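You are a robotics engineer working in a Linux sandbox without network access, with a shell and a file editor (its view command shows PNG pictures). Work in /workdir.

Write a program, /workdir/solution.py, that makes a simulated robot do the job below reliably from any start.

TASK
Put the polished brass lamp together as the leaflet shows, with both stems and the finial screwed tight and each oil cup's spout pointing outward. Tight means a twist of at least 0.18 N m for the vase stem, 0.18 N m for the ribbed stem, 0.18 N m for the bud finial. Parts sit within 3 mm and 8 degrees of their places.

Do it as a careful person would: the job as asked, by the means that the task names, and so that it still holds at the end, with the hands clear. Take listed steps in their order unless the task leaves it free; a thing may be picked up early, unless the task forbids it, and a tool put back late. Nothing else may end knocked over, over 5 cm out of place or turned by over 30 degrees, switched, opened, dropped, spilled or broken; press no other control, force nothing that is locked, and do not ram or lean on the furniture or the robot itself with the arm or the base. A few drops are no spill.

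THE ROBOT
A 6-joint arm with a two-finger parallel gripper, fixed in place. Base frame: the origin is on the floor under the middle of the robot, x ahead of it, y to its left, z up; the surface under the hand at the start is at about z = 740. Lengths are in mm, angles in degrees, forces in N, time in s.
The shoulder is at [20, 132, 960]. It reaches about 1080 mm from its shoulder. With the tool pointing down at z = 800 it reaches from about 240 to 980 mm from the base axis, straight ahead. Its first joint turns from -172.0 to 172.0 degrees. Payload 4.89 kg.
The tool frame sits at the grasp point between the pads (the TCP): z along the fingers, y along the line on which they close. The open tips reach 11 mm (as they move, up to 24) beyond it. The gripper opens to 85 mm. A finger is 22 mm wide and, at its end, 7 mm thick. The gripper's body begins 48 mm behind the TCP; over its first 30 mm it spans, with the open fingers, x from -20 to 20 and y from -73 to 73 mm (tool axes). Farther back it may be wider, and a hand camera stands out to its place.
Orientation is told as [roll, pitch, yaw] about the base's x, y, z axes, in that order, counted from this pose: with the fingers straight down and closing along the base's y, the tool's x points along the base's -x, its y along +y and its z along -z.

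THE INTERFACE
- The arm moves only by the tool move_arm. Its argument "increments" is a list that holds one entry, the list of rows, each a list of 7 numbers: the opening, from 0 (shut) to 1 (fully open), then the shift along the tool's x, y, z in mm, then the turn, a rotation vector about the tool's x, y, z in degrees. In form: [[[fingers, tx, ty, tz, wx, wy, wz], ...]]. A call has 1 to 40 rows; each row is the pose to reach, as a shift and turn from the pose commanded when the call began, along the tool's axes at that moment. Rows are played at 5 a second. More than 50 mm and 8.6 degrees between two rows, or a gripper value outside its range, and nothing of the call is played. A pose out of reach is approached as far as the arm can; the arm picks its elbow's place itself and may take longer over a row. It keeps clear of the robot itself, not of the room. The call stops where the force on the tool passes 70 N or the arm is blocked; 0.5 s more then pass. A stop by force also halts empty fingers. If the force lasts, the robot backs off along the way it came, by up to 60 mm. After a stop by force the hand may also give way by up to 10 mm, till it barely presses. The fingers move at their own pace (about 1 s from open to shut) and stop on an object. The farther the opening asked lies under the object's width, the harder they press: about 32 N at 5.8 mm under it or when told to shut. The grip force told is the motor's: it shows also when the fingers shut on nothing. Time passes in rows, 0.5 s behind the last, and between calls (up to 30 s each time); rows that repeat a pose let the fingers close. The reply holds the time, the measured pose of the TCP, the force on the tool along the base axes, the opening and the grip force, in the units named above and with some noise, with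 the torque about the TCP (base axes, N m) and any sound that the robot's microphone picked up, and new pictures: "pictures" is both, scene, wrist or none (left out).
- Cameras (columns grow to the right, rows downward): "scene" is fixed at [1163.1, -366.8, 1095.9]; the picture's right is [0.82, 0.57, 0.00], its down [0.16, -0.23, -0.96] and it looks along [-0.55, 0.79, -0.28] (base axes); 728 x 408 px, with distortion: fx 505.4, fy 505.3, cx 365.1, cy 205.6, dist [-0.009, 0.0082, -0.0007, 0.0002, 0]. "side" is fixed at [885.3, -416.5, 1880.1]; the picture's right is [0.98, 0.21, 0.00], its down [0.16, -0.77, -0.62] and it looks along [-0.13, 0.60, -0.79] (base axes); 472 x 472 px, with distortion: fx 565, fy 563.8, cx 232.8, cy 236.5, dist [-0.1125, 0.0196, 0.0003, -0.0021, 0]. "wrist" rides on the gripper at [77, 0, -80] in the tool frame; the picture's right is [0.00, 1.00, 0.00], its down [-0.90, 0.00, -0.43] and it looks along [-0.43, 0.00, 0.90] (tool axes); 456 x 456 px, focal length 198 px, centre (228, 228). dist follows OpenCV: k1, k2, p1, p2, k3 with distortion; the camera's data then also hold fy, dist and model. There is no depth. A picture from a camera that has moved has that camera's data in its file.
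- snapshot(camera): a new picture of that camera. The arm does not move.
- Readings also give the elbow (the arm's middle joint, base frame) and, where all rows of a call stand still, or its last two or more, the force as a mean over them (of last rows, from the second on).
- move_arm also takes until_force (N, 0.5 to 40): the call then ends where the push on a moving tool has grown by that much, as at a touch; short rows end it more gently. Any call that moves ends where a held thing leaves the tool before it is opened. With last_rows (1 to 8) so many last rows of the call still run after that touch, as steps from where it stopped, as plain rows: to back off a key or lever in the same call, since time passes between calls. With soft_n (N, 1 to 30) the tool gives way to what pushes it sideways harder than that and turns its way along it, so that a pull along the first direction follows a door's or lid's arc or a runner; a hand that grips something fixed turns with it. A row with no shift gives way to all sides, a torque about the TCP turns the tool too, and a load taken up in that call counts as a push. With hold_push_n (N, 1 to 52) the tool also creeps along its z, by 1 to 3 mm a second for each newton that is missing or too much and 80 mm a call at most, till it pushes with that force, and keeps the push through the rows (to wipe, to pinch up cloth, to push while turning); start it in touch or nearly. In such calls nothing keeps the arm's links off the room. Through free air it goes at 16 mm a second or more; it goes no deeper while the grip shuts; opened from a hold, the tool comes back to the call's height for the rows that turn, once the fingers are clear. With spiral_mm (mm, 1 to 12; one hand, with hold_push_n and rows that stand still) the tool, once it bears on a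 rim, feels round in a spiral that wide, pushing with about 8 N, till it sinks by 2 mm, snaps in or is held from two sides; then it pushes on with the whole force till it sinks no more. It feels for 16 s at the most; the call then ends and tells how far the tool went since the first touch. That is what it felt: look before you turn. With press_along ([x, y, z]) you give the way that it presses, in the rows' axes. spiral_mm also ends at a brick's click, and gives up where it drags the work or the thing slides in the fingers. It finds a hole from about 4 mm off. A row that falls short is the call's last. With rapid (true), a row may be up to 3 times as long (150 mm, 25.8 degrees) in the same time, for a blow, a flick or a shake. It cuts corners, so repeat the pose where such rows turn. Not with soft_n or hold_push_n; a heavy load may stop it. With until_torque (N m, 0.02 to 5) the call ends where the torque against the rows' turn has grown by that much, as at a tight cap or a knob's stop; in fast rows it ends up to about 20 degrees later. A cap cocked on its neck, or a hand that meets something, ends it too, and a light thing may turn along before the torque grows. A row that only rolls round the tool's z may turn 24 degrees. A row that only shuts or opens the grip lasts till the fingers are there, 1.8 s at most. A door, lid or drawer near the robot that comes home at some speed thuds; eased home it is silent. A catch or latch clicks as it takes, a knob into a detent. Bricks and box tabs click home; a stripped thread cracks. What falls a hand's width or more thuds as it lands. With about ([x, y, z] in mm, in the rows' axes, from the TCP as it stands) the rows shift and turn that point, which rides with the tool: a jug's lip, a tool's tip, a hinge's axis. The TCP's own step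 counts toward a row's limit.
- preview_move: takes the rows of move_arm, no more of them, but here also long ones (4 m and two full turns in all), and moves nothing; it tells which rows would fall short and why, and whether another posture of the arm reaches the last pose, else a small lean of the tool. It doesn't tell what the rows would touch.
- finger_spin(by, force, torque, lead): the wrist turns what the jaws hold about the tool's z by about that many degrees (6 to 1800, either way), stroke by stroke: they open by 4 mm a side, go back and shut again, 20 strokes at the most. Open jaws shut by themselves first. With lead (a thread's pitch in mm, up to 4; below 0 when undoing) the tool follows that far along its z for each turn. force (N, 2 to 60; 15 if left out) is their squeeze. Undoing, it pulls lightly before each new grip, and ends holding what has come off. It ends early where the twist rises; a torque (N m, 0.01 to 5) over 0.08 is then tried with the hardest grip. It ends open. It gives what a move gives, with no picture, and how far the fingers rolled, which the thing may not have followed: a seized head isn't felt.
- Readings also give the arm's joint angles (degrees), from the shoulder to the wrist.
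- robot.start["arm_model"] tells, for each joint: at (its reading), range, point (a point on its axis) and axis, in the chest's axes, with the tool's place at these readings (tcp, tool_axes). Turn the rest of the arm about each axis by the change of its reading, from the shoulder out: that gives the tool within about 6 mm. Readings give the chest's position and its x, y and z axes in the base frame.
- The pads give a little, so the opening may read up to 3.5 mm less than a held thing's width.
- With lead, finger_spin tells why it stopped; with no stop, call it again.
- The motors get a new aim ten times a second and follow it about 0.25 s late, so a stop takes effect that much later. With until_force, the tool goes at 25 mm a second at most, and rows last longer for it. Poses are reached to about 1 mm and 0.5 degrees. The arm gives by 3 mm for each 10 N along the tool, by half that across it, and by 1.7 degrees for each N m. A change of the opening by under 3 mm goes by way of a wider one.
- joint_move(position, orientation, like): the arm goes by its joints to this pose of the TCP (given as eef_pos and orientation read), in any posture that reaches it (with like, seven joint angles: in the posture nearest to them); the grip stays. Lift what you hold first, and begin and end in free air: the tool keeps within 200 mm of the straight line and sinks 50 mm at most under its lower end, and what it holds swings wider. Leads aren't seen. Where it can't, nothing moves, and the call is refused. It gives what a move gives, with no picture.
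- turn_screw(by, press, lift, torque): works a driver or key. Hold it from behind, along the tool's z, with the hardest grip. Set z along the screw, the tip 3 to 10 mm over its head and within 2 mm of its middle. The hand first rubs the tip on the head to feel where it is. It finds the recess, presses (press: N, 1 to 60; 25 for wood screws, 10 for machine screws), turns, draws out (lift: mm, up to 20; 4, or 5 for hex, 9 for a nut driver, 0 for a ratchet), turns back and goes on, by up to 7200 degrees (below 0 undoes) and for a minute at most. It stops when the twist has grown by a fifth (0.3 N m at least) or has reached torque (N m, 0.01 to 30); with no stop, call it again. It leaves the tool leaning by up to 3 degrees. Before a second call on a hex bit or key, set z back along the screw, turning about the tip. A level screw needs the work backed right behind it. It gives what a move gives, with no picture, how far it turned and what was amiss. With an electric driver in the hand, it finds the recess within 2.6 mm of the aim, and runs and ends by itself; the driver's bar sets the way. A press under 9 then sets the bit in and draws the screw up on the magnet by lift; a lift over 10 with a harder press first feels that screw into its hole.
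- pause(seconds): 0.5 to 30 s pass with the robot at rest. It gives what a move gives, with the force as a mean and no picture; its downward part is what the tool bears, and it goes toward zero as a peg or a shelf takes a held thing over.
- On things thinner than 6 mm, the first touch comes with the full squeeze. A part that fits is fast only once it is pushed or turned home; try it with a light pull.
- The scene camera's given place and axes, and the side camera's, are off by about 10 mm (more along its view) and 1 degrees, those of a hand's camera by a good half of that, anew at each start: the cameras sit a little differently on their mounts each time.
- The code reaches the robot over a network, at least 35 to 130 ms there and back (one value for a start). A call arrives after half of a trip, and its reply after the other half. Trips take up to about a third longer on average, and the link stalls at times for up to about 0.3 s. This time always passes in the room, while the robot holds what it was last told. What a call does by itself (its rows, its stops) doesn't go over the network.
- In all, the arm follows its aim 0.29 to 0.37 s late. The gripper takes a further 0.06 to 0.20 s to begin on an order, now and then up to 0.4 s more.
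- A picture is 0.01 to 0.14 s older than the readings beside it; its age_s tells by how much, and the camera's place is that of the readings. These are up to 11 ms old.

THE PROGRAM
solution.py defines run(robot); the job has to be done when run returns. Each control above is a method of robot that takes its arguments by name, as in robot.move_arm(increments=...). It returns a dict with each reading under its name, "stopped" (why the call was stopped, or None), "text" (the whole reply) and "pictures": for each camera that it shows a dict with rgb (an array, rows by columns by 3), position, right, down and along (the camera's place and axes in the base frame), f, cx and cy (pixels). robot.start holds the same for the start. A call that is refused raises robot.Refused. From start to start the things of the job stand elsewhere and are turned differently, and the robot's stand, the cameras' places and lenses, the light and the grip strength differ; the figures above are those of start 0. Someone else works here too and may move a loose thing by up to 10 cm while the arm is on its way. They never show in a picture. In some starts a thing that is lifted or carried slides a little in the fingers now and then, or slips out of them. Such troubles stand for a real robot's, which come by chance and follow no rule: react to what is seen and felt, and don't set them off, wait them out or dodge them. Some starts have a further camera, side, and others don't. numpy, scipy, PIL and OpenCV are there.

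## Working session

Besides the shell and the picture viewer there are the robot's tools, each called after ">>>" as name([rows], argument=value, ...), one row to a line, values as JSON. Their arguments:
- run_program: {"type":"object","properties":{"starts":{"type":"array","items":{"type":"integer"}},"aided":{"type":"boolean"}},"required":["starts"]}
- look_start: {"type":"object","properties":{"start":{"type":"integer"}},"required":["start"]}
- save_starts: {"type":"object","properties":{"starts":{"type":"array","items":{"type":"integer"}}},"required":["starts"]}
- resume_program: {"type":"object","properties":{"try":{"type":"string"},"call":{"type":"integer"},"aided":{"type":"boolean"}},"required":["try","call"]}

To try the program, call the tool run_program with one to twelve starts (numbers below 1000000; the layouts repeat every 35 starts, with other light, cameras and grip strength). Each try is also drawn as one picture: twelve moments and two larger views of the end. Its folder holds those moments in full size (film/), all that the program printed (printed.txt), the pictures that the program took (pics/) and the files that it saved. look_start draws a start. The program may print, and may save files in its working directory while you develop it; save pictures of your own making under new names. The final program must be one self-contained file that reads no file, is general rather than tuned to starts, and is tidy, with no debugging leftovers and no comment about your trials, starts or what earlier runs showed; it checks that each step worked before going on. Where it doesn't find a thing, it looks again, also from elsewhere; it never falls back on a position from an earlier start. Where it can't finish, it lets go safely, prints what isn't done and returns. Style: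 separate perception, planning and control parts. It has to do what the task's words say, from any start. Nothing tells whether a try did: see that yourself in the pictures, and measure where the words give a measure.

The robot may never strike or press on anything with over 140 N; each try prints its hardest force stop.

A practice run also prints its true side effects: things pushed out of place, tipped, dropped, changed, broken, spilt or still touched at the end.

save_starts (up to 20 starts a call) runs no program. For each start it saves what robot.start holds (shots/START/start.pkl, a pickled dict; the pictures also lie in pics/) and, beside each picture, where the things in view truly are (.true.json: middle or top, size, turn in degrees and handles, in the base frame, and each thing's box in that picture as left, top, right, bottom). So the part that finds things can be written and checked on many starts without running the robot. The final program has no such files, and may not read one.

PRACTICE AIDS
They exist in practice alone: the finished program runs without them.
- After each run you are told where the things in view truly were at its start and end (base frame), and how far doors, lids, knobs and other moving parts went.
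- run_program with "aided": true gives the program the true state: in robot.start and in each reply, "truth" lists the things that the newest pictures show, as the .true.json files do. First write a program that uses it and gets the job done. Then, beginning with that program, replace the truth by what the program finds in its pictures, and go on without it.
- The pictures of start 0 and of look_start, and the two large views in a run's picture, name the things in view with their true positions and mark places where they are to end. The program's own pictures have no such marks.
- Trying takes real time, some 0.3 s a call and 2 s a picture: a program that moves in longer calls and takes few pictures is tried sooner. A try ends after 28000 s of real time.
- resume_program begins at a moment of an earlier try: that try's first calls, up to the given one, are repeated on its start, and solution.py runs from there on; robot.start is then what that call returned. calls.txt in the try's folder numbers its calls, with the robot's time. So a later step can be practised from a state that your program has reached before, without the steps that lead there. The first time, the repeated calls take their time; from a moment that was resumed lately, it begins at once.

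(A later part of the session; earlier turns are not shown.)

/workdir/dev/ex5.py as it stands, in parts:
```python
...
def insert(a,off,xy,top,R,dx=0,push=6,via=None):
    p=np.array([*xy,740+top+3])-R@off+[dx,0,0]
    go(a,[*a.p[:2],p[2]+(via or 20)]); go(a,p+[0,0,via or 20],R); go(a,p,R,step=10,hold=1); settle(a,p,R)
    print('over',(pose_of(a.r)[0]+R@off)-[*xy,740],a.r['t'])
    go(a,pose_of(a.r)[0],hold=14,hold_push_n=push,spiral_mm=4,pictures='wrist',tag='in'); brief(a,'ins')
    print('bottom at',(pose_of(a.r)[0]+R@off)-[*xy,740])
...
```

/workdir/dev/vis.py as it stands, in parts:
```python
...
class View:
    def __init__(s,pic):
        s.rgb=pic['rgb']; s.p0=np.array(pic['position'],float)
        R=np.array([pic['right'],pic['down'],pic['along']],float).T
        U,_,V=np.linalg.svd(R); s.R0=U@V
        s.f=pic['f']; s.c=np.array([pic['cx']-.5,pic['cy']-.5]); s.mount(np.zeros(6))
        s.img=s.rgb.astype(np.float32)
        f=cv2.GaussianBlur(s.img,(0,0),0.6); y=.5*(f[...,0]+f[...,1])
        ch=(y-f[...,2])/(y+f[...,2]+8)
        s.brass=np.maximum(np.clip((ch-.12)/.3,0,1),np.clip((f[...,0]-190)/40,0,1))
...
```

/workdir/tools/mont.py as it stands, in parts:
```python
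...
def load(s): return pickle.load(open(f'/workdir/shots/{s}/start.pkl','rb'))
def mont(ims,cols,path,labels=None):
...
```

```bash
cd /workdir; mkdir -p src; cat > src/00_head.py <<'E'
"""Puts the brass lamp together as its leaflet shows.

Order of the leaflet: foot, drip plate, large bead, vase stem, five-armed ring, ribbed stem,
five oil cups, lipped bowl, small bead, bud finial.

The file has five parts: shapes, perception, planning, control, and the job itself.
Lengths are in mm, angles in degrees, forces in N and torques in N m.
"""
import itertools
from dataclasses import dataclass
from typing import NamedTuple

import cv2
import numpy as np
from scipy import ndimage
from scipy.spatial.transform import Rotation

TABLE = 740.0
UP = np.array([0.0, 0.0, 1.0])


class Setback(Exception):
    """A step did not work; the job looks again and repeats it."""


# ======================================================================================
# Shapes
# ======================================================================================

def wrap(angle, period=360.0):
    return (angle + period / 2) % period - period / 2


def heading(angle):
    angle = np.radians(angle)
    return np.stack([np.cos(angle), np.sin(angle), np.zeros_like(angle)], -1)


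def bearing(vector):
    return np.degrees(np.arctan2(vector[..., 1], vector[..., 0]))


def rotation(vector):
    return Rotation.from_rotvec(vector, degrees=True).as_matrix()


def unit(vector):
    return vector / np.linalg.norm(vector, axis=-1, keepdims=True)


def flat_distance(a, b):
    return np.linalg.norm(a[..., :2] - b[..., :2], axis=-1)


class Pose(NamedTuple):
    """A place p and axes R (columns) in the base frame; both may be stacks of many."""
    p: np.ndarray
    R: np.ndarray

    @staticmethod
    def upright(place, yaw=0.0, height=0.0):
        return Pose(np.array([place[0], place[1], TABLE + height]), rotation(UP * yaw))

    @property
    def yaw(self):
        return bearing(self.R[..., 0])

    @property
    def tilt(self):
        return np.degrees(np.arccos(np.clip(self.R[..., 2, 2], -1, 1)))

    def apply(self, points):
        return self.p[..., None, :] + points @ np.swapaxes(self.R, -1, -2)

    def then(self, other):
        return Pose(self.p + (self.R @ other.p[..., None])[..., 0], self.R @ other.R)

    def inverse(self):
        return Pose(-self.p @ self.R, self.R.T)

    def raised(self, height):
        return Pose(self.p + UP * height, self.R)

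    def at(self, index):
        return Pose(self.p[index], self.R[index])


def stacked(poses):
    return Pose(np.array([pose.p for pose in poses]), np.array([pose.R for pose in poses]))


def circle(radius, z, x=0.0):
    count = 96 if radius > 45 else 40 if radius > 5 else 20
    return heading(np.arange(count) * 360.0 / count) * radius + [x, 0.0, z]


def lathe(*profile, x=0.0):
    """The convex pieces of a turned body with this (radius, height) profile."""
    return [np.r_[circle(*low, x), circle(*high, x)] for low, high in zip(profile, profile[1:])]


def rod(bottom, top):
    return lathe((3.35, bottom), (3.35, top - 0.6), (2.8, top))


def spout(rim, height, half_angle, root, tip, tip_radius):
    """A lip drawn out of a bowl's rim along +x; root is (radius, height) of its lowest point."""
    edge = np.r_[heading(np.array([-half_angle, half_angle])) * rim,
                 heading(np.linspace(-55, 55, 9)) * tip_radius + [tip - tip_radius, 0, 0]]
    return [np.r_[edge + UP * height, edge + UP * (height - 1), [[root[0], 0, root[1]]]]]


def five_times(pieces):
    return [piece @ rotation(UP * 72.0 * k).T for k in range(5) for piece in pieces]


def slab(*sections):
    """A convex piece through level rectangles, each given as (x0, x1, y0, y1, z)."""
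    return [np.array([(x, y, z) for x0, x1, y0, y1, z in sections
                      for x in (x0, x1) for y in (y0, y1)], float)]


@dataclass(frozen=True, eq=False)
class Kind:
    """A kind of part. Its frame has the origin in the middle of its underside, z up."""
    name: str
    pieces: list        # convex point sets whose union is the part
    steps: tuple        # (radius, top) of upright cylinders that enclose it
    width: float        # its width between the pads
    tip: float          # the height of the fingertips in a grasp
    waist: float        # the height at which the pads bear on it
    seat: float = 0.0   # the height of its underside in the finished lamp
    entry: float = 0.0  # the height of the rod's or peg's top that it is lowered onto
    period: float = 0.0  # the turn after which it looks the same; 0 for a round part
    screwed: bool = False

    @property
    def radius(self):
        return self.steps[0][0]

    @property
    def height(self):
        return self.steps[-1][1]


PEG_CIRCLE = 66.0
PITCH = 1.25
THREAD = 5.0

FOOT = Kind("lamp foot",
            lathe((72, 0), (72, 5.3), (65, 8), (63.6, 12), (50, 18), (30, 24), (22, 28), (24, 30),
                  (24, 32)) + rod(32, 79),
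            ((72, 12), (62, 20), (44, 26), (24, 32), (4, 79)), width=7, tip=35, waist=45)
PLATE = Kind("drip plate", lathe((40, 0), (75.2, 9.2)) + lathe((15, 0), (15, 21), (14, 22)),
             ((76, 10), (15, 22)), width=29.5, tip=7, waist=15, seat=32, entry=79)
LARGE_BEAD = Kind("large bead",
                  lathe((11, 0), (18.5, 2.5), (21.7, 5.3), (22.1, 7.5), (21.7, 9.7), (18.5, 12.8),
                        (11, 15)),
                  ((22, 15),), width=43, tip=2, waist=7.5, seat=54, entry=79)
VASE = Kind("vase stem",
            lathe((11.5, 0), (17.5, 6), (18, 12), (17.3, 17), (9.7, 36), (9.9, 42.3), (15.7, 46),
                  (16, 50)) + rod(50, 82),
            ((18, 50), (4, 82)), width=36, tip=11.2, waist=12, seat=69, entry=79, screwed=True)
RING = Kind("five-armed ring",
            lathe((13.5, 0), (13.5, 22)) + five_times(
                slab((8, 9, -5.2, 5.2, 0), (8, 9, -5.2, 5.2, 6), (60, 61, -2.6, 2.6, 0),
                     (60, 61, -2.6, 2.6, 6))
                + lathe((11.2, 0), (11.2, 6), x=PEG_CIRCLE)
                + lathe((3.4, 6), (3.4, 15), x=PEG_CIRCLE)),
            ((78, 15), (14, 22)), width=27, tip=8.5, waist=15, seat=119, entry=151, period=72)
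RIBBED = Kind("ribbed stem",
              lathe((11, 0), (15, 5), (12, 9), (15, 15), (12, 19), (15, 25), (12, 30), (15, 35),
                    (12, 40), (15.2, 45)) + rod(45, 90),
              ((15, 45), (4, 90)), width=29, tip=21, waist=33, seat=141, entry=151, screwed=True)
CUP = Kind("oil cup",
           lathe((10, 0), (11, 3), (8.4, 7), (8.3, 11), (15.3, 14), (19.5, 18), (22, 25), (22.3, 28))
           + spout(22.3, 28, 38.5, (14, 14), 31.3, 7.2),
           ((31, 28),), width=44, tip=14, waist=25, seat=125, entry=134, period=360)
BOWL = Kind("lipped bowl",
            lathe((22, 0), (32, 5), (40, 12), (40, 13.3)) + lathe((11, 0), (11, 24))
            + five_times(spout(40, 13.3, 11, (30, 6), 44.8, 2.7)),
            ((45, 14), (11, 24)), width=22, tip=9, waist=17, seat=186, entry=231, period=72)
SMALL_BEAD = Kind("small bead",
                  lathe((8.5, 0), (13.3, 1.8), (15.6, 4.3), (15.9, 6), (15.6, 7.7), (13.3, 10.2),
                        (8.5, 12)),
                  ((16, 12),), width=31, tip=1.8, waist=6, seat=210, entry=231)
FINIAL = Kind("bud finial",
              lathe((9, 0), (9, 3), (12.8, 9.5), (14.5, 16), (13.5, 21), (8.8, 29), (3.5, 37),
                    (1.2, 43.5)),
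              ((15, 28), (9, 44)), width=28, tip=5, waist=16, seat=222, entry=231, screwed=True)

ORDER = (FOOT, PLATE, LARGE_BEAD, VASE, RING, RIBBED, *[CUP] * 5, BOWL, SMALL_BEAD, FINIAL)


@dataclass(eq=False)
class Part:
    kind: Kind
    pose: Pose

    def pieces(self):
        return [self.pose.apply(piece) for piece in self.kind.pieces]

    def middle(self):
        return self.pose.p + self.pose.R[:, 2] * self.kind.waist

    def columns(self):
        """Upright cylinders (x, y, radius, top) that enclose the part and all under it."""
        x, y, z = self.pose.p
        return [(x, y, radius, z + top) for radius, top in self.kind.steps]


class Leaflet(NamedTuple):
    """The leaning board: the middle of its lower edge, with x toward its back."""
    pose: Pose
    HALF_WIDTH, HEIGHT, LEAN = 218.0, 268.0, 30.0

    def corners(self, margin):
        side, back = self.HALF_WIDTH + margin, self.HEIGHT * np.tan(np.radians(self.LEAN))
        return self.pose.apply(np.array([(x, y, z) for y in (-side, side) for x, z in (
            (-margin / 2, 0), (back + 60, 0), (back, self.HEIGHT + margin))]))

    def distance(self, points):
        back, side, up = np.moveaxis((points - self.pose.p) @ self.pose.R, -1, 0)
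        lean = np.radians(self.LEAN)
        return np.maximum.reduce([up * np.sin(lean) - back * np.cos(lean),
                                  np.abs(side) - self.HALF_WIDTH, up - self.HEIGHT])


OPEN = 85.0
LENS = np.array([77.0, 0.0, -80.0])


def tip_reach(opening):
    """How far the fingertips stand out beyond the TCP; they swing on links 57 mm long."""
    return np.sqrt(57.15 ** 2 - (opening / 2 - 4.93) ** 2) - 32.45


def hand_pieces(opening):
    """The convex pieces of the gripper that its camera sees, in the tool frame."""
    gap, tip = opening / 2, tip_reach(opening)
    knuckle = (-14, 14, gap - 1, gap + 26, tip - 38)
    finger = (slab((-11.5, 11.5, gap, gap + 9, tip), knuckle)
              + slab(knuckle, (-20, 20, 5, 76, -48)))
    return (finger + [piece * [1, -1, 1] for piece in finger]
            + slab((-20, 20, -76, 76, -48), (-20, 30, -76, 76, -78)))


E
cat > src/10_perception.py <<'E'
# ======================================================================================
# Perception
# ======================================================================================

def disc(radius):
    return cv2.getStructuringElement(cv2.MORPH_ELLIPSE, (2 * radius + 1, 2 * radius + 1))


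def grown(mask, radius):
    return cv2.dilate(mask.astype(np.uint8), disc(radius)) > 0


def sample(image, pixels):
    pixels = pixels.astype(np.float32)
    return cv2.remap(image, pixels[..., 0], pixels[..., 1], cv2.INTER_LINEAR,
                     borderMode=cv2.BORDER_REPLICATE)


class View:
    """A picture of the hand camera. mount corrects the camera's stated place and axes."""

    def __init__(self, picture, hand, opening, mount):
        self.hand, self.opening = hand, opening
        left, _, right = np.linalg.svd(np.array([picture[k] for k in ("right", "down", "along")]).T)
        self.stated = Pose(np.array(picture["position"], float), left @ right)
        self.focal = picture["f"]
        self.centre = np.array([picture["cx"], picture["cy"]]) - 0.5
        self.image = picture["rgb"].astype(np.float32)
        self.size = np.array(self.image.shape[1::-1])
        red, green, blue = np.moveaxis(cv2.GaussianBlur(self.image, (0, 0), 0.6), -1, 0)
        self.yellow = (red + green - 2 * blue) / (red + green + 2 * blue + 16)
        self.brass = np.maximum(np.clip((self.yellow - 0.12) / 0.3, 0, 1),
                                np.clip((red - 190) / 40, 0, 1))
        self.cloth = ((green - red) / (green + red + 20) > 0.06) & (self.yellow < 0.12)
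        self.set_mount(mount)

    def set_mount(self, mount):
        self.camera = self.stated.then(Pose(mount[:3], rotation(mount[3:])))
        hand = self.silhouette([self.hand.apply(piece) for piece in hand_pieces(self.opening)])
        self.blind = grown(hand, 3 if mount.any() else 16)

    def depth(self, points):
        return (points - self.camera.p) @ self.camera.R[:, 2]

    def project(self, points):
        local = (points - self.camera.p) @ self.camera.R
        return local[..., :2] / np.maximum(local[..., 2:], 5.0) * self.focal + self.centre

    def on_level(self, pixels, z):
        """Where the rays through these pixels meet the level z (far away if they don't)."""
        rays = np.concatenate([(pixels - self.centre) / self.focal,
                               np.ones_like(pixels[..., :1])], -1) @ self.camera.R.T
        return self.camera.p + rays * (z - self.camera.p[2]) / np.minimum(rays[..., 2:], -1e-2)

    def lookup(self, mask, pixels, border=0):
        """The mask's values at these pixels, False outside the picture."""
        inside = ((pixels > border) & (pixels < self.size - 1 - border)).all(-1)
        index = np.where(inside[..., None], np.round(pixels), 0).astype(int)
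        return inside & mask[index[..., 1], index[..., 0]]

    def scale(self, point):
        """Millimetres per pixel at that point."""
        return max(self.depth(point), 5.0) / self.focal

    def silhouette(self, pieces, zoom=1):
        mask = np.zeros(self.size[::-1] * zoom, np.uint8)
        for piece in pieces:
            hull = cv2.convexHull(np.clip(self.project(piece), -4e3, 4e3).astype(np.float32))
            cv2.fillConvexPoly(mask, np.round(hull * zoom * 16).astype(np.int32), 1, shift=4)
        return mask > 0

    def cover(self, parts, margin):
        """The pixels that these parts take up."""
        return grown(self.silhouette([piece for part in parts if self.depth(part.pose.p) > 20
                                      for piece in part.pieces()]), margin)

    def outline(self, pieces):
        """Points on the rim of the pieces' silhouette, with their outward normals in the picture."""
        points, normals = [], []
        for piece in pieces:
            pixels = self.project(piece)
            start = cv2.convexHull(pixels.astype(np.float32), returnPoints=False)[:, 0]
            end = np.roll(start, -1)
            side = pixels[end] - pixels[start]
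            length = np.hypot(*side.T) + 1e-9
            run = np.r_[0, np.cumsum(length)]
            marks = np.arange(0.75, min(run[-1], 3000), 1.5)
            k = np.searchsorted(run, marks) - 1
            share = ((marks - run[k]) / length[k])[:, None]
            points.append(piece[start[k]] * (1 - share) + piece[end[k]] * share)
            normals.append(np.c_[side[k, 1], -side[k, 0]] / length[k, None])
        points, normals = np.concatenate(points), np.concatenate(normals)
        beyond = np.round((self.project(points) + 0.55 * normals) * 3).astype(int)
        inside = ((beyond >= 0) & (beyond < self.size * 3)).all(1)
        inside[inside] = ~self.silhouette(pieces, 3)[beyond[inside, 1], beyond[inside, 0]]
        return points[inside], normals[inside]

    def edge_offsets(self, pixels, normals, reach):
        """How far along each normal brass ends, in pixels, and whether such an edge was found."""
        steps = np.arange(-reach - 3, reach + 3.01, 0.25)
        probes = pixels[:, None] + normals[:, None] * steps[:, None]
        rows = np.arange(len(pixels))[:, None]
        total = np.cumsum(sample(self.brass, probes), 1)
        drop = (2 * total[:, 12:-12] - total[:, :-24] - total[:, 24:]) / 12
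        coarse = np.argmax(drop - 0.1 * np.abs(steps[12:-12]) / reach, 1)[:, None]
        colours = sample(self.image, probes)
        slope = np.pad(np.linalg.norm(colours[:, 4:] - colours[:, :-4], axis=2), ((0, 0), (2, 2)))
        near = np.arange(-7, 6)
        peak = np.argmax(slope[rows, coarse + 12 + near] * np.exp(-((near + 1) / 6.8) ** 2), 1)
        around = coarse + 12 + near[peak][:, None] + np.arange(-4, 5)
        weight = slope[rows, around]
        weight = np.maximum(weight - 0.5 * weight.max(1, keepdims=True), 0) + 1e-9
        return (weight * steps[around]).sum(1) / weight.sum(1), drop[rows, coarse][:, 0] > 0.45


def edge_terms(view, pieces, hidden, pivot, reach):
    """Offsets between the model's outline and the picture's edges, and their gradients.

    The gradients are for a shift (mm) and a turn (degrees) of the model about the pivot,
    and for the same of the camera on its mount. Also gives the count of points tried.
    """
    points, normals = view.outline(pieces)
    pixels = view.project(points)
    clear = view.lookup(~hidden, pixels, 4) & view.lookup(~hidden, pixels + 3 * normals)
    if not clear.any():
        return np.zeros(0), np.zeros((0, 12)), 0
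    points, normals, pixels = points[clear], normals[clear], pixels[clear]
    offsets, found = view.edge_offsets(pixels, normals, reach)
    local = (points - view.camera.p) @ view.camera.R
    slope = np.c_[normals, -(normals * local[:, :2]).sum(1) / local[:, 2]] * view.focal / local[:, 2:]
    shift = slope @ view.camera.R.T
    gradient = np.c_[shift, np.radians(np.cross(points - pivot, shift)),
                     -slope, -np.radians(np.cross(local, slope))]
    return offsets[found], gradient[found], len(points)


class Fit(NamedTuple):
    pose: Pose
    support: float   # the share of the visible outline that lies on an edge
    count: int       # the points of the outline that were visible
    mount: np.ndarray


def fit_outline(part, views, others=(), reaches=(10, 5, 3, 2, 2), freedom=None, mount=None):
    """Moves the part's model until its outline lies on the edges in the views.

    freedom holds, as columns, the expected spread of shift and turn; by default the part
    slides and turns on its level. With a mount given, that is fitted too.
    """
    if freedom is None:
        freedom = np.diag([30, 30, 0, 0, 0, 40 if part.kind.period else 0])
    basis = np.zeros((12, freedom.shape[1] + 6))
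    basis[:6, :-6] = freedom
    if mount is not None:
        basis[6:, -6:] = np.diag([6, 6, 6, 0.7, 0.7, 0.7])
    hidden = [view.blind | view.cover(others, 2) for view in views]
    pose, moved = part.pose, np.zeros(basis.shape[1])
    for reach in (*reaches, None):
        model = Part(part.kind, pose)
        terms = [edge_terms(view, model.pieces(), mask, model.middle(), reach or 2)
                 for view, mask in zip(views, hidden)]
        offsets = np.concatenate([term[0] for term in terms])
        count = sum(term[2] for term in terms)
        if reach is None:
            return Fit(pose, np.sum(np.abs(offsets) < 1.0) / max(count, 1), count, mount)
        gradient = np.concatenate([term[1] for term in terms]) @ basis
        weighted = gradient / (1 + (offsets[:, None] / max(0.5, reach / 2.5)) ** 2)
        step = np.linalg.solve(weighted.T @ gradient + np.eye(len(moved)),
                               weighted.T @ offsets - moved)
        moved += step
        change = basis @ step
        turn = rotation(change[3:6])
        pose = Pose(model.middle() + change[:3] + turn @ (pose.p - model.middle()), turn @ pose.R)
        if mount is not None:
            mount = mount + change[6:]
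            for view in views:
                view.set_mount(mount)


class TableMap:
    """Where the green table top is, and where the leaflet stands on it."""
    CELL, SPAN = 5.0, 1400.0

    def __init__(self):
        axis = np.arange(-self.SPAN, self.SPAN + 1, self.CELL)
        self.cells = np.stack([*np.meshgrid(axis, axis), np.full((len(axis),) * 2, TABLE)], -1)
        self.cloth = np.zeros(self.cells.shape[:2], bool)
        self.inset = np.zeros(self.cells.shape[:2], np.float32)
        self.leaflet = None

    def add(self, view):
        near = (view.depth(self.cells) > 50) & (flat_distance(self.cells, view.camera.p) < 900)
        cloth = cv2.morphologyEx((view.cloth & ~view.blind).astype(np.uint8), cv2.MORPH_OPEN, disc(2))
        self.cloth |= near & view.lookup(cloth > 0, view.project(self.cells))

    def top(self):
        """The largest stretch of cloth."""
        labels, _ = ndimage.label(self.cloth)
        return self.cloth & (labels == np.argmax(np.bincount(labels[self.cloth], minlength=2)))

    def finish(self):
        top = self.top()
        if top.sum() * self.CELL ** 2 < 1e5:
            raise Setback("the table was not seen")
        area = np.zeros(top.shape, np.uint8)
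        cv2.fillConvexPoly(area, cv2.convexHull(cv2.findNonZero(top.astype(np.uint8))), 1)
        self.inset = cv2.distanceTransform(area, cv2.DIST_L2, 5) * self.CELL
        self.leaflet = self.find_leaflet(top.astype(np.float32))

    def find_leaflet(self, top):
        """The leaflet's lower edge is a straight notch of its width in the cloth."""
        half, middle = int(Leaflet.HALF_WIDTH / self.CELL), (len(top) - 1) / 2
        notch = np.zeros((2 * half + 21, 17), np.float32)
        notch[10:-10, 4:8] = 1 / notch[10:-10, 4:8].size
        notch[10:-10, 9:] = -2 / notch[10:-10, 9:].size
        notch[:8, 9:14] = notch[-8:, 9:14] = 0.5 / 40
        best, outward = (0.0, None), bearing(self.cells[top > 0].mean(0))
        for yaw in outward + np.arange(-70, 70.1, 1.5):
            turned = cv2.warpAffine(top, cv2.getRotationMatrix2D((middle, middle), yaw, 1), top.shape)
            _, score, _, (column, row) = cv2.minMaxLoc(cv2.filter2D(turned, -1, notch))
            if score > best[0]:
                best = score, Pose.upright(rotation(UP * yaw) @ self.cells[row, column], yaw)
        if best[0] < 1.25:
            raise Setback("the leaflet was not found")
        return Leaflet(best[1])

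    def edge_distance(self, points):
        """How far inside the table's edge these points are."""
        index = np.clip(np.round((points[..., :2] + self.SPAN) / self.CELL), 0, len(self.inset) - 1)
        return self.inset[index[..., 1].astype(int), index[..., 0].astype(int)]

    def backdrop(self, view):
        """The pixels whose rays end on the open table."""
        pixels = np.stack(np.meshgrid(*map(np.arange, view.size)), -1).astype(float)
        ground = view.on_level(pixels, TABLE)
        return ((self.edge_distance(ground) > 10) & (flat_distance(ground, view.camera.p) < 700)
                & ~view.silhouette([self.leaflet.corners(10)]))


class Blob(NamedTuple):
    view: View
    mask: np.ndarray
    place: np.ndarray
    area: float
    whole: bool


def find_blobs(view, table, known, margin=5):
    """Patches of brass on the table that the known parts do not explain."""
    usable = table.backdrop(view) & ~view.blind & ~view.cover(known, margin)
    edge = ~ndimage.binary_erosion(usable, iterations=2)
    labels, count = ndimage.label((view.brass > 0.5) & usable, np.ones((3, 3)))
    blobs = []
    for label in np.flatnonzero(np.bincount(labels.ravel())[1:] >= 25) + 1:
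        mask = ndimage.binary_fill_holes(labels == label)
        place = view.on_level(np.argwhere(mask).mean(0)[::-1], TABLE + 14)
        area = mask.sum() * view.scale(place) ** 2
        if area > 250 and np.percentile(view.yellow[mask], 90) > 0.36:
            blobs.append(Blob(view, mask, place, area, (mask & edge).sum() < 0.03 * mask.sum()))
    return blobs


def overlap(first, second):
    return (first & second).sum() / max((first | second).sum(), 1)


def centred_on(part, blob):
    """The part slid over the table until its silhouette has the blob's centroid."""
    view, aim = blob.view, np.argwhere(blob.mask).mean(0)[::-1]
    shape = view.silhouette(part.pieces())
    if not shape.any():
        return part
    ends = view.on_level(np.array([aim, np.argwhere(shape).mean(0)[::-1]]), part.middle()[2])
    return Part(part.kind, Pose(part.pose.p + ends[0] - ends[1], part.pose.R))


def match_blob(kind, blob):
    """The pose in which a part of this kind best fills the blob, or None if it can't."""
    def filling(part):
        return overlap(blob.view.silhouette(part.pieces()), blob.mask)

    part = centred_on(Part(kind, Pose.upright(blob.place)), blob)
    if not 0.55 < blob.view.silhouette(part.pieces()).sum() / blob.mask.sum() < 1.8:
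        return None
    if kind.period:
        part = max((Part(kind, Pose.upright(part.pose.p, yaw))
                    for yaw in np.linspace(0, kind.period, 12, endpoint=False)), key=filling)
    part = centred_on(part, blob)
    return part if filling(part) > 0.45 else None


def agreement(part, views, others=()):
    """How well the part's silhouette matches the brass around it, over all views that show it."""
    scores, weights = [], []
    for view in views:
        if view.depth(part.middle()) < 40 or not view.lookup(~view.blind, view.project(part.middle()), 5):
            continue
        scale = view.scale(part.middle())
        shape = view.silhouette(part.pieces())
        window = grown(shape, int(np.clip(8 / scale, 3, 14))) & ~view.blind & ~view.cover(others, 1)
        if (shape & window).sum() > 0.4 * shape.sum():
            scores.append(overlap(shape & window, (view.brass > 0.5) & window))
            weights.append(1 / scale)
    return np.average(scores, weights=weights) if scores else 0.0


def identify(views, blobs, wanted, known):
    """Explains the blobs by parts of the wanted kinds, the best match first."""
    guesses = []
    for blob in sorted(blobs, key=lambda blob: blob.view.scale(blob.place)):
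        for kind in dict.fromkeys(wanted):
            if any(part.kind is kind and score > 0.75 and flat_distance(part.pose.p, blob.place) < 15
                   for score, part in guesses):
                continue
            part = match_blob(kind, blob)
            if part is not None:
                part.pose = fit_outline(part, [blob.view], known, reaches=(4, 2)).pose
                guesses.append((agreement(part, views, known), part))
    parts, wanted = [], list(wanted)
    for score, part in sorted(guesses, key=lambda guess: -guess[0]):
        apart = all(flat_distance(part.pose.p, other.pose.p) > 0.7 * (part.kind.radius + other.kind.radius)
                    for other in parts)
        if score > 0.6 and apart and part.kind in wanted:
            wanted.remove(part.kind)
            parts.append(part)
    return parts


E
cat > src/20_planning.py <<'E'
# ======================================================================================
# Planning
# ======================================================================================

SHOULDER = np.array([60.0, 0.0, 960.0])
UPPER_ARM, FOREARM, SIDE_STEP, WRIST, TOOL = 425.0, 392.0, 134.0, 100.0, 242.0
ROLL_LIMIT = 168.0
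LEAST_BEND = 14.0       # of the elbow, to keep off the stretched arm
LAMP_REACH = 832.0      # the farthest that the lamp may stand from the first joint
JAW_ROOM = 13.0         # how much wider than a part the fingers open
HOVER = 14.0            # the gap kept over what is approached


def arm_axes(place, axis):
    """The wrist point from the shoulder, the arm plane's normal, and the fifth joint's axis."""
    wrist = place - TOOL * axis - SHOULDER
    span = np.maximum(np.linalg.norm(wrist[..., :2], axis=-1), SIDE_STEP)
    normal = heading(bearing(wrist) - np.degrees(np.arcsin(SIDE_STEP / span)) + 90)
    return wrist, normal, unit(np.cross(axis, normal))


def tool_pose(place, axis, roll):
    """The pose with the fingers along axis and the last joint at roll."""
    inward = -arm_axes(place, axis)[2]
    roll = np.radians(roll)[..., None]
    x = inward * np.cos(roll) + np.cross(axis, inward) * np.sin(roll)
    return Pose(place, np.stack([x, np.cross(axis, x), np.broadcast_to(axis, x.shape)], -1))


def roll_of(pose):
    x, axis = pose.R[..., 0], pose.R[..., 2]
    inward = -arm_axes(pose.p, axis)[2]
    return np.degrees(np.arctan2((x * np.cross(axis, inward)).sum(-1), (x * inward).sum(-1)))


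def arm_links(pose):
    """Centres of balls that enclose the arm's links, and the bend of its elbow."""
    wrist, normal, outward = arm_axes(pose.p, pose.R[..., 2])
    knee = wrist - WRIST * outward
    end = knee - SIDE_STEP * normal
    span = np.linalg.norm(end, axis=-1, keepdims=True)
    cosine = (span ** 2 - UPPER_ARM ** 2 - FOREARM ** 2) / (2 * UPPER_ARM * FOREARM)
    along = np.minimum((span ** 2 + UPPER_ARM ** 2 - FOREARM ** 2) / (2 * span), UPPER_ARM)
    elbow = (end * along + np.cross(end, normal) * np.sqrt(UPPER_ARM ** 2 - along ** 2)) / span
    balls = [wrist, (wrist + knee) / 2, knee, (knee + end) / 2]
    balls += [end + (elbow - end) * share for share in np.linspace(0, 1, 8)]
    balls += [elbow * share + SIDE_STEP * normal for share in np.linspace(0.5, 1, 5)]
    return np.stack(balls, -2) + SHOULDER, np.degrees(np.arccos(np.clip(cosine[..., 0], -1, 1)))


def reachable(pose, slack=0.0):
    bend = arm_links(pose)[1]
    return (bend > LEAST_BEND - slack) & (bend < 155) & (np.abs(roll_of(pose)) < ROLL_LIMIT + slack)


def hand_balls(opening):
    """Balls (x, y, z, radius) in the tool frame: those of the fingertips, and the others."""
    gap, tip = opening / 2, tip_reach(opening)
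    pads = [(x, side * (gap + 4), tip - back, 4.5)
            for side in (-1, 1) for x in (-7.5, 0, 7.5) for back in (4, 12, 20)]
    body = [(x, side * (gap + out), tip - back, radius) for side in (-1, 1) for x in (-5, 5)
            for out, back, radius in ((7, 30, 9), (14, 46, 14))]
    body += [(0, y, -68, 23) for y in (-54, -27, 0, 27, 54)]
    body += [(0, y, -100, 36) for y in (-28, 28)] + [(0, 0, z, 45) for z in (-140, -190)]
    body += [(84, 0, -94, 25), (50, 0, -115, 22)]
    return np.array(pads, float), np.array(body, float)


class Room:
    """The obstacles for one move: parts as upright cylinders, the leaflet and the table."""

    def __init__(self, parts, leaflet):
        self.columns = np.array([column for part in parts for column in part.columns()]
                                + [(1e4, 1e4, 0, 0)], float)
        self.leaflet = leaflet

    def distance(self, points):
        beside = flat_distance(points[..., None, :], self.columns) - self.columns[:, 2]
        above = points[..., None, 2] - self.columns[:, 3]
        gap = np.hypot(np.maximum(beside, 0), np.maximum(above, 0)).min(-1)
        return gap if self.leaflet is None else np.minimum(gap, self.leaflet.distance(points))

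    def clearance(self, pose, opening, load=None):
        """The least gap between the room and the robot with its load, for each pose."""
        pads, body = hand_balls(opening)
        links = arm_links(pose)[0]
        centres = np.concatenate([pose.apply(body[:, :3]), links], -2)
        radii = np.r_[body[:, 3], np.full(links.shape[-2], 54.0)]
        gap = np.minimum((np.minimum(self.distance(centres), centres[..., 2] - TABLE + 6) - radii).min(-1),
                         (self.distance(pose.apply(pads[:, :3])) - pads[:, 3]).min(-1))
        if load is not None:
            base, radius = pose.then(load.pose).p, load.kind.radius
            beside = flat_distance(base[..., None, :], self.columns) - self.columns[:, 2] - radius
            gap = np.minimum(gap, np.maximum(beside, base[..., None, 2] - self.columns[:, 3]).min(-1))
            gap = np.minimum(gap, self.leaflet.distance(base + UP * 10) - 0.87 * radius)
        return gap


def between(start, goal, step, turn_step):
    """Poses on the straight way to goal; the last joint turns the way that stays in its range."""
    first, last = roll_of(start), roll_of(goal)
    lean = np.degrees(np.linalg.norm(goal.R[:, 2] - start.R[:, 2]))
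    swing = abs(wrap(bearing(goal.p - SHOULDER) - bearing(start.p - SHOULDER)))
    count = int(max(np.linalg.norm(goal.p - start.p) / step,
                    np.hypot(abs(last - first) + 1.5 * swing, lean) / turn_step)) + 1
    share = np.arange(1, count + 1)[:, None] / count
    return tool_pose(start.p + (goal.p - start.p) * share,
                     unit(start.R[:, 2] + (goal.R[:, 2] - start.R[:, 2]) * share),
                     first + (last - first) * share[:, 0])


def pulled_in(pose, height, span):
    """The pose at this height, and at most this far from the first joint."""
    offset = (pose.p - SHOULDER) * [1, 1, 0]
    place = SHOULDER + offset * min(1.0, span / np.linalg.norm(offset))
    return tool_pose(np.array([place[0], place[1], height]), pose.R[:, 2], roll_of(pose))


def plan_route(room, start, goal, opening, load=None):
    """Waypoints of a free way to goal: up, across and down, no higher than needed."""
    ends = room.clearance(stacked([start, goal]), opening, load)
    lowest = max(start.p[2], goal.p[2])
    options = sorted(itertools.product((0, 20, 45, 75, 110, 150, 200, 260, 330), (2000, 820, 700, 560)),
                     key=lambda option: option[0] + 0.5 * max(1000 - option[1], 0))
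    for margin in (12.0, 5.0):
        for extra, span in options:
            height = lowest + extra
            way = [start, start.raised(min(height - start.p[2], 35 if span < 2000 else 1e3)),
                   pulled_in(start, height, span), pulled_in(goal, height, span),
                   goal.raised(min(height - goal.p[2], 35 if span < 2000 else 1e3)), goal]
            way = [start] + [b for a, b in zip(way, way[1:])
                             if np.abs(a.p - b.p).max() > 0.01 or np.abs(a.R - b.R).max() > 1e-4]
            legs = [between(a, b, 8.0, 4.0) for a, b in zip(way, way[1:])] or [stacked([goal])]
            path = Pose(*map(np.concatenate, zip(*legs)))
            if not reachable(path, 6.0).all():
                continue
            needed = np.minimum.reduce([ends[0] - 1.5 + 0.15 * np.linalg.norm(path.p - start.p, axis=1),
                                        ends[1] - 1.5 + 0.15 * np.linalg.norm(path.p - goal.p, axis=1)])
            if (room.clearance(path, opening, load) >= np.minimum(needed, margin)).all():
                return way[1:] or [goal]
    raise Setback("no free way for the hand")


def plan_view(room, hand, lens, target, radius, distance, slant=0.0, roll=None, side=None):
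    """A pose from which the hand camera sees the disc about target, unhidden by the fingers.

    lens is a view taken with the hand open. distance and slant (from the vertical) are wishes,
    as are the last joint's roll and the bearing, seen from the target, of the camera's side.
    """
    outward = bearing(target - SHOULDER)
    mounted = lens.hand.inverse().then(lens.camera)
    wanted_roll = roll_of(hand) if roll is None else roll
    wanted_side = outward + 180 if side is None else side
    stretch, lean, around, tilt, rolls = np.array(list(itertools.product(
        (1, 1.25, 1.55, 1.9), slant + np.array([0, 10, 22, 36]), wanted_side + np.arange(0, 360, 45),
        (0, 22, 45), np.r_[np.clip(wanted_roll, -160, 160), np.arange(-160, 161, 40)]))).T
    cost = (45 * (stretch - 1) + 1.2 * (lean - slant) + 0.25 * tilt
            + (0.04 if roll is None else 0.4) * np.abs(rolls - wanted_roll)
            + (0.01 if side is None else 0.3) * np.abs(wrap(around - wanted_side)))
    eye = target + (distance * stretch)[:, None] * (
        heading(around) * np.sin(np.radians(lean))[:, None] + UP * np.cos(np.radians(lean))[:, None])
    axis = heading(outward) * np.sin(np.radians(tilt))[:, None] - UP * np.cos(np.radians(tilt))[:, None]
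    poses = tool_pose(eye, axis, rolls)
    poses = tool_pose(eye - poses.R @ mounted.p, axis, rolls)
    cameras = poses.then(mounted)
    rim = target + heading(np.arange(0, 360, 30)) * (radius + 6)
    local = (rim - cameras.p[:, None]) @ cameras.R
    pixels = local[..., :2] / np.maximum(local[..., 2:], 1) * lens.focal + lens.centre
    tips = poses.p[:, 2] + poses.R[:, 2, 2] * tip_reach(OPEN)
    usable = lens.lookup(~lens.blind, pixels, 8).all(1) & reachable(poses) & (tips > TABLE + 25)
    order = np.flatnonzero(usable)[np.argsort(cost[usable], kind="stable")]
    for batch in np.array_split(order, len(order) // 100 + 1):
        free = batch[room.clearance(poses.at(batch), OPEN) > 14] if len(batch) else batch
        if len(free):
            return poses.at(free[0])
    raise Setback("no free pose to look from")


class Grasp(NamedTuple):
    pose: Pose
    lift: float     # from the grasp up to where the fingers are over the part
    gap: float


def grasp_pose(part, tilt, direction):
    """The hand on an upright part. The tool's x points along direction, level if tilt is 0.

    With a tilt the fingers lean that way, so the camera is on the upper side. The pads' lowest
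    corner is at the kind's tip height, and the part's waist meets the middle of the pads.
    """
    kind, level = part.kind, heading(direction)
    sine, cosine = np.sin(np.radians(tilt)), np.cos(np.radians(tilt))
    axis, x = level * sine - UP * cosine, level * cosine + UP * sine
    tip = min(kind.tip, kind.waist - 9) if tilt and kind.waist > 10 else kind.tip
    rise = kind.waist - tip
    behind = -rise * sine / cosine
    ahead = min(rise * cosine / max(sine, 1e-6), 22 / cosine + behind)
    corner = part.pose.p + UP * tip - level * (behind + ahead) / 2
    place = corner + 11 * x - axis * tip_reach(kind.width)
    return Pose(place, np.stack([x, np.cross(axis, x), axis], -1))


def rate_grasps(room, part, poses):
    """The gap that each grasp keeps on its way down; negative where it can't be made."""
    lift = part.kind.height - part.kind.tip + HOVER
    gap = np.minimum.reduce([room.clearance(poses.raised(lift * share), part.kind.width + JAW_ROOM)
                             for share in (0, 0.33, 0.67, 1)])
    return np.where(reachable(poses) & reachable(poses.raised(lift + 25), 3), gap, -1.0), lift


def plan_upright_grasp(room, part, hand):
    """A grasp from straight above, as needed to put the part on the lamp; or None."""
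    if part.kind is CUP:
        turns = np.arange(-24.0, 24.1, 4.0)
        poses = grasp_pose(part, 0, part.pose.yaw + turns)
        cost = 0.3 * np.abs(turns)
    else:
        poses = grasp_pose(part, 0, np.arange(0.0, 360.0, 10.0))
        cost = 0.01 * np.abs(roll_of(poses) - roll_of(hand)) + 0.02 * np.abs(roll_of(poses))
    gap, lift = rate_grasps(room, part, poses)
    best = np.argmax(np.where(gap > 4, np.minimum(gap, 16) - cost, -1e3))
    return Grasp(poses.at(best), lift, gap[best]) if gap[best] > 4 else None


def plan_any_grasp(room, part):
    """A grasp good enough to set the part down elsewhere, leaning where it must; or None."""
    directions = np.arange(0.0, 360.0, 3.0)
    best = None
    for tilt in (0, 20, 28, 34, 39, 44, 49, 54):
        if part.kind.height > 50 and 0 < tilt < 34:
            continue
        poses = grasp_pose(part, tilt, directions)
        gap, lift = rate_grasps(room, part, poses)
        score = np.minimum(gap, 12) - 0.12 * tilt + 0.1 * np.minimum(arm_links(poses)[1], 30)
        if part.kind is CUP:
            score -= 0.5 * np.maximum(np.abs(wrap(directions - part.pose.yaw, 180)) - 35, 0)
        score = np.where(gap > 3, score, -1e3)
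        k = np.argmax(score)
        if gap[k] > 3 and (best is None or score[k] > best[0]):
            best = score[k], Grasp(poses.at(k), lift, gap[k])
    return best and best[1]


def lamp_before(kind, site):
    """Stand-ins for the lamp as it will be when a part of this kind is fetched."""
    stage = ORDER.index(kind) + (4 if kind is CUP else 0)
    parts = [Part(other, Pose.upright(site, 0, other.seat)) for other in ORDER[:stage] if other is not CUP]
    if CUP in ORDER[:stage]:
        parts += [Part(CUP, Pose.upright(site + heading(angle) * PEG_CIRCLE, 0, CUP.seat))
                  for angle in np.arange(0.0, 360.0, 20.0)]
    return parts


def lamp_site(foot):
    """Where the lamp is built: where its foot stands, or nearer if its top would be out of reach."""
    offset = (foot.pose.p - SHOULDER) * [1, 1, 0]
    span = np.linalg.norm(offset)
    return foot.pose.p - offset * (span - LAMP_REACH + 3) / span if span > LAMP_REACH + 3 else foot.pose.p


def is_handy(part, others, site, leaflet, hand):
    """Whether the part can be taken from straight above when its turn comes."""
    later = [other for other in others if ORDER.index(other.kind) >= ORDER.index(part.kind)]
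    return (flat_distance(part.pose.p, site) > FOOT.radius + part.kind.radius + 12
            and plan_upright_grasp(Room(later + lamp_before(part.kind, site), leaflet), part, hand) is not None)


def plan_parking(table, load, hand, others, site):
    """The pose of the hand that sets its load down at the nearest free and handy spot."""
    kind, held = load.kind, hand.then(load.pose)
    spots = table.cells[::4, ::4].reshape(-1, 3)
    span = flat_distance(spots, SHOULDER)
    spots = spots[(span > 400) & (span < 850) & (table.edge_distance(spots) > kind.radius + 50)
                  & (table.leaflet.distance(spots) > kind.radius + 60)
                  & (flat_distance(spots, site) > kind.radius + 170)]
    room = Room(others, table.leaflet)
    gaps = room.distance(spots + UP) - kind.radius
    spots = spots[np.argsort(flat_distance(spots, held.p) + 4 * np.maximum(55 - gaps, 0)
                             + 1e4 * (gaps < 25))]
    loose = [other for other in others if other.pose.p[2] < TABLE + 1 and other.kind is not FOOT]
    for spot in spots[:400]:
        swing = bearing(spot - SHOULDER) - bearing(held.p - SHOULDER)
        for turn in (0, -20, 20, -50, 50, -90, 90):
            part = Part(kind, Pose.upright(spot, held.yaw + swing + turn))
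            pose = part.pose.then(load.pose.inverse())
            if rate_grasps(room, part, pose)[0] > 10 and is_handy(part, loose, site, table.leaflet, pose):
                return pose
    raise Setback(f"no free spot for the {kind.name}")


def plan_seating(room, load, hand, targets):
    """Of the target poses for the load, the one that suits the arm best, and the hand's pose there."""
    poses = stacked([target.then(load.pose.inverse()) for target in targets])
    over = poses.raised(load.kind.entry - load.kind.seat + HOVER)
    gap = np.where(reachable(poses) & reachable(over, 3), room.clearance(over, load.kind.width + JAW_ROOM), -1)
    best = np.argmax(np.minimum(gap, 8) - 0.005 * np.abs(roll_of(poses) - roll_of(hand)) - 1e3 * (gap < 0))
    if gap[best] < 0:
        raise Setback(f"the place of the {load.kind.name} is out of reach")
    return targets[best], poses.at(best)


E
cat > src/30_control.py <<'E'
# ======================================================================================
# Control
# ======================================================================================

FINGERS_DOWN = np.diag([-1.0, 1.0, -1.0])


class Arm:
    """The robot's controls, in poses of the base frame."""

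    def __init__(self, robot):
        self.robot = robot
        self.reading = robot.start
        self.aperture = min(self.width, OPEN)

    @property
    def pose(self):
        turn = Rotation.from_euler("xyz", self.reading["orientation"], degrees=True).as_matrix()
        return Pose(np.array(self.reading["eef_pos"], float), turn @ FINGERS_DOWN)

    @property
    def width(self):
        return self.reading["width"]

    @property
    def stopped(self):
        return self.reading["stopped"] or ""

    def call(self, control, **arguments):
        try:
            self.reading = getattr(self.robot, control)(**arguments)
        except self.robot.Refused as refusal:
            raise Setback(f"the robot refused a call: {refusal}") from refusal

    def play(self, rows, **options):
        rows = [[self.aperture / OPEN, *map(float, row)] for row in rows]
        self.call("move_arm", increments=[rows], **options)

    def follow(self, poses, **options):
        """Plays the poses, one to a row. Returns False if the robot stopped on the way."""
        for first in range(0, len(poses), 40):
            back = self.pose.inverse()
            steps = [back.then(pose) for pose in poses[first:first + 40]]
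            self.play([np.r_[step.p, Rotation.from_matrix(step.R).as_rotvec(degrees=True)]
                       for step in steps], **options)
            if self.stopped:
                return False
        return True

    def move(self, *waypoints, step=40.0):
        """Goes through the waypoints, and halts at each so that no corner is cut."""
        poses, start = [], self.pose
        for goal in waypoints:
            leg = between(start, goal, step, 7.0)
            poses += [leg.at(k) for k in range(len(leg.p))] + [goal] * 2
            start = goal
        if not self.follow(poses):
            raise Setback(self.stopped)
        if np.linalg.norm(self.pose.p - start.p) > 8:
            raise Setback("the arm fell short of its aim")

    def feel(self, goal, force, step):
        """Goes straight to goal. Returns True if it touched something first."""
        leg = between(self.pose, goal, step, 2.0)
        if self.follow([leg.at(k) for k in range(len(leg.p))], until_force=force):
            return False
        if "left the tool" in self.stopped:
            raise Setback(self.stopped)
        return True

    def trim(self, goal, tolerance, tries=6):
        """Repeats a small correction until the hand is close to goal."""
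        for _ in range(tries):
            error = self.pose.p - goal.p
            if max(np.hypot(*error[:2]), abs(error[2])) < tolerance:
                return
            self.move(goal)

    def grip(self, aperture):
        """Sets the fingers; 0 squeezes."""
        self.aperture = aperture
        self.play(np.zeros((3, 6)))

    def press_down(self, force, spiral):
        """Creeps along the fingers until it bears with that force, feeling round for the hole."""
        self.play(np.zeros((20, 6)), hold_push_n=force, spiral_mm=spiral)
        if "left the tool" in self.stopped:
            raise Setback(self.stopped)

    def spin(self, angle, torque):
        """Turns what is between the fingers along its thread. Returns the angle rolled."""
        self.call("finger_spin", by=angle, force=20, torque=torque, lead=PITCH * np.sign(angle))
        self.aperture = self.width
        return abs(self.reading.get("fingers rolled", 0.0))

    def twist(self, readings=6):
        """The mean torque with which the held thing resists a clockwise turn."""
        total = 0.0
        for _ in range(readings):
            self.play(np.zeros((1, 6)))
            total += self.reading["wrist_torque"][2]
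        return total / readings

    def roll(self, angle):
        self.play([[0, 0, 0, 0, 0, angle * min(k, 3) / 3] for k in range(1, 5)])

    def picture(self):
        return self.robot.snapshot(camera="wrist")["pictures"]["wrist"]


E
cat > src/40_job.py <<'E'
# ======================================================================================
# The job
# ======================================================================================

TIGHT = 0.18
SPIN_TORQUE = 0.5   # read while the wrist turns; the twist that stays is about 0.6 of it


class Job:
    def __init__(self, robot):
        self.arm = Arm(robot)
        self.mount = np.zeros(6)
        self.lens = View(robot.start["pictures"]["wrist"], self.arm.pose, self.arm.width, self.mount)
        self.table = TableMap()
        self.loose = []     # parts on the table
        self.lamp = []      # parts in their places, from the foot up
        self.load = None    # the part in the hand, with its pose in the tool frame

    # ---- moving and looking ----

    def others(self, part=None):
        return [other for other in self.loose + self.lamp if other is not part]

    def room(self, without=None):
        return Room(self.others(without), self.table.leaflet)

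    def travel(self, goal):
        opening = max(self.arm.width, self.arm.aperture)
        way = plan_route(self.room(), self.arm.pose, goal, opening, self.load)
        self.arm.move(*way, step=30.0 if self.load else 45.0)

    def look(self):
        return View(self.arm.picture(), self.arm.pose, self.arm.width, self.mount)

    def look_at(self, target, radius, distance, **wishes):
        self.travel(plan_view(self.room(), self.arm.pose, self.lens, target, radius, distance, **wishes))
        if self.arm.aperture < OPEN:
            self.arm.grip(OPEN)
        return self.look()

    # ---- finding the parts ----

    def sweep(self, roll):
        """Pictures from high up, along the table as far as it goes."""
        views, first = [], bearing(self.arm.pose.p - SHOULDER)
        for angles in (first + np.arange(0, 141, 20), first - np.arange(20, 141, 20)):
            for angle in angles[np.abs(angles) < 150]:
                ahead = self.table.cells[self.table.top()] - SHOULDER
                ahead = ahead[np.abs(wrap(bearing(ahead) - angle)) < 11]
                if views and np.sum(np.hypot(*ahead[:, :2].T) < 1100) < 200:
                    break
                place = SHOULDER + heading(angle) * 700 + UP * 150
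                self.travel(tool_pose(place, -UP, np.array(roll)))
                views.append(self.look())
                self.table.add(views[-1])
        return views

    def calibrate(self, blobs):
        """Fits the hand camera's mount to pictures of one of the two large discs."""
        discs = [part for blob in blobs if blob.whole for part in [match_blob(FOOT, blob)]
                 if part is not None and agreement(part, [blob.view]) > 0.7]
        if not discs:
            raise Setback("neither the foot nor the drip plate was seen")
        place = min(discs, key=lambda part: abs(flat_distance(part.pose.p, SHOULDER) - 600)).pose.p
        outward = bearing(place - SHOULDER)
        views = [self.look_at(place, FOOT.radius, distance, slant=slant, roll=roll, side=outward + 180 - roll)
                 for roll, distance, slant in ((120, 225, 20), (60, 320, 0), (0, 225, 20), (0, 215, 0),
                                               (-120, 225, 20))]
        fits = []
        for kind in (FOOT, PLATE):
            for view in views:
                view.set_mount(np.zeros(6))
            fits.append(fit_outline(Part(kind, Pose.upright(place)), views, mount=np.zeros(6),
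                                    reaches=(24, 16, 10, 6, 3, 2, 2, 2)))
        return fits, views

    def survey(self):
        raise NotImplementedError
E
cat > dev/t_kin.py <<'E'
import sys,pickle,glob
exec(''.join(open(f).read() for f in sorted(glob.glob('src/*.py'))))
sys.path.insert(0,'tools'); from mont import *
np.set_printoptions(precision=1,suppress=True,linewidth=200)
L=pickle.load(open('runs/005_start0/log.pkl','rb'))
def pose(r): return Pose(np.array(r['eef_pos']),Rotation.from_euler('xyz',r['orientation'],degrees=True).as_matrix()@FINGERS_DOWN)
for t,r in L[::5]:
    p=pose(r); b,bend=arm_links(p); print(round(bend,1),r['joint angles'][3],round(roll_of(p),1),r['joint angles'][6],b[11]-r['elbow'])
ims=[]
L7=[(t,r) for t,r in pickle.load(open('runs/006_start0/log.pkl','rb')) if 'wrist' in r['pictures']]
for t,r in [L[4],L[26],L7[1],L7[5]]:
    v=View(r['pictures']['wrist'],pose(r),r['width'],np.array([4.77,-2.79,-4.76,-0.05,-0.15,0.6]))
    im=(255*(v.image/255)**.6).astype(np.uint8); im[v.blind&~ndimage.binary_erosion(v.blind)]=(255,0,255); ims.append(im)
for s in (5,10,17,22,26,29,31,33):
    r=load(s); v=View(r['pictures']['wrist'],pose(r),r['width'],np.zeros(6))
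    im=v.image.astype(np.uint8); im[v.cloth]=im[v.cloth]//2+np.array([0,0,110],np.uint8); im[v.brass>.5]=(255,0,0); im[v.blind&~ndimage.binary_erosion(v.blind)]=(255,0,255); ims.append(im)
mont(ims,4,'tmp/a.png')
E
python3 dev/t_kin.py
```

```text
0.0 1.7 -20.2 -20.2 [ 0.5 -6.9 -6.5]
30.9 30.9 -8.7 -8.8 [ 2.5 -6.7  1.5]
96.6 96.6 -11.7 -11.7 [ 4.4 -5.3  0.9]
123.0 123.1 -174.8 -174.8 [ 4.1 -5.6 -1. ]
37.8 37.7 -8.8 -8.9 [ 3.1 -2.6 -2.6]
88.1 88.1 -5.1 -5.1 [ 5.9 -3.5 -1.1]
76.1 76.1 -10.2 -10.2 [ 1.3 -6.2 -2.4]
119.1 119.1 -7.2 -7.3 [-0.2 -7.3  0.9]
```

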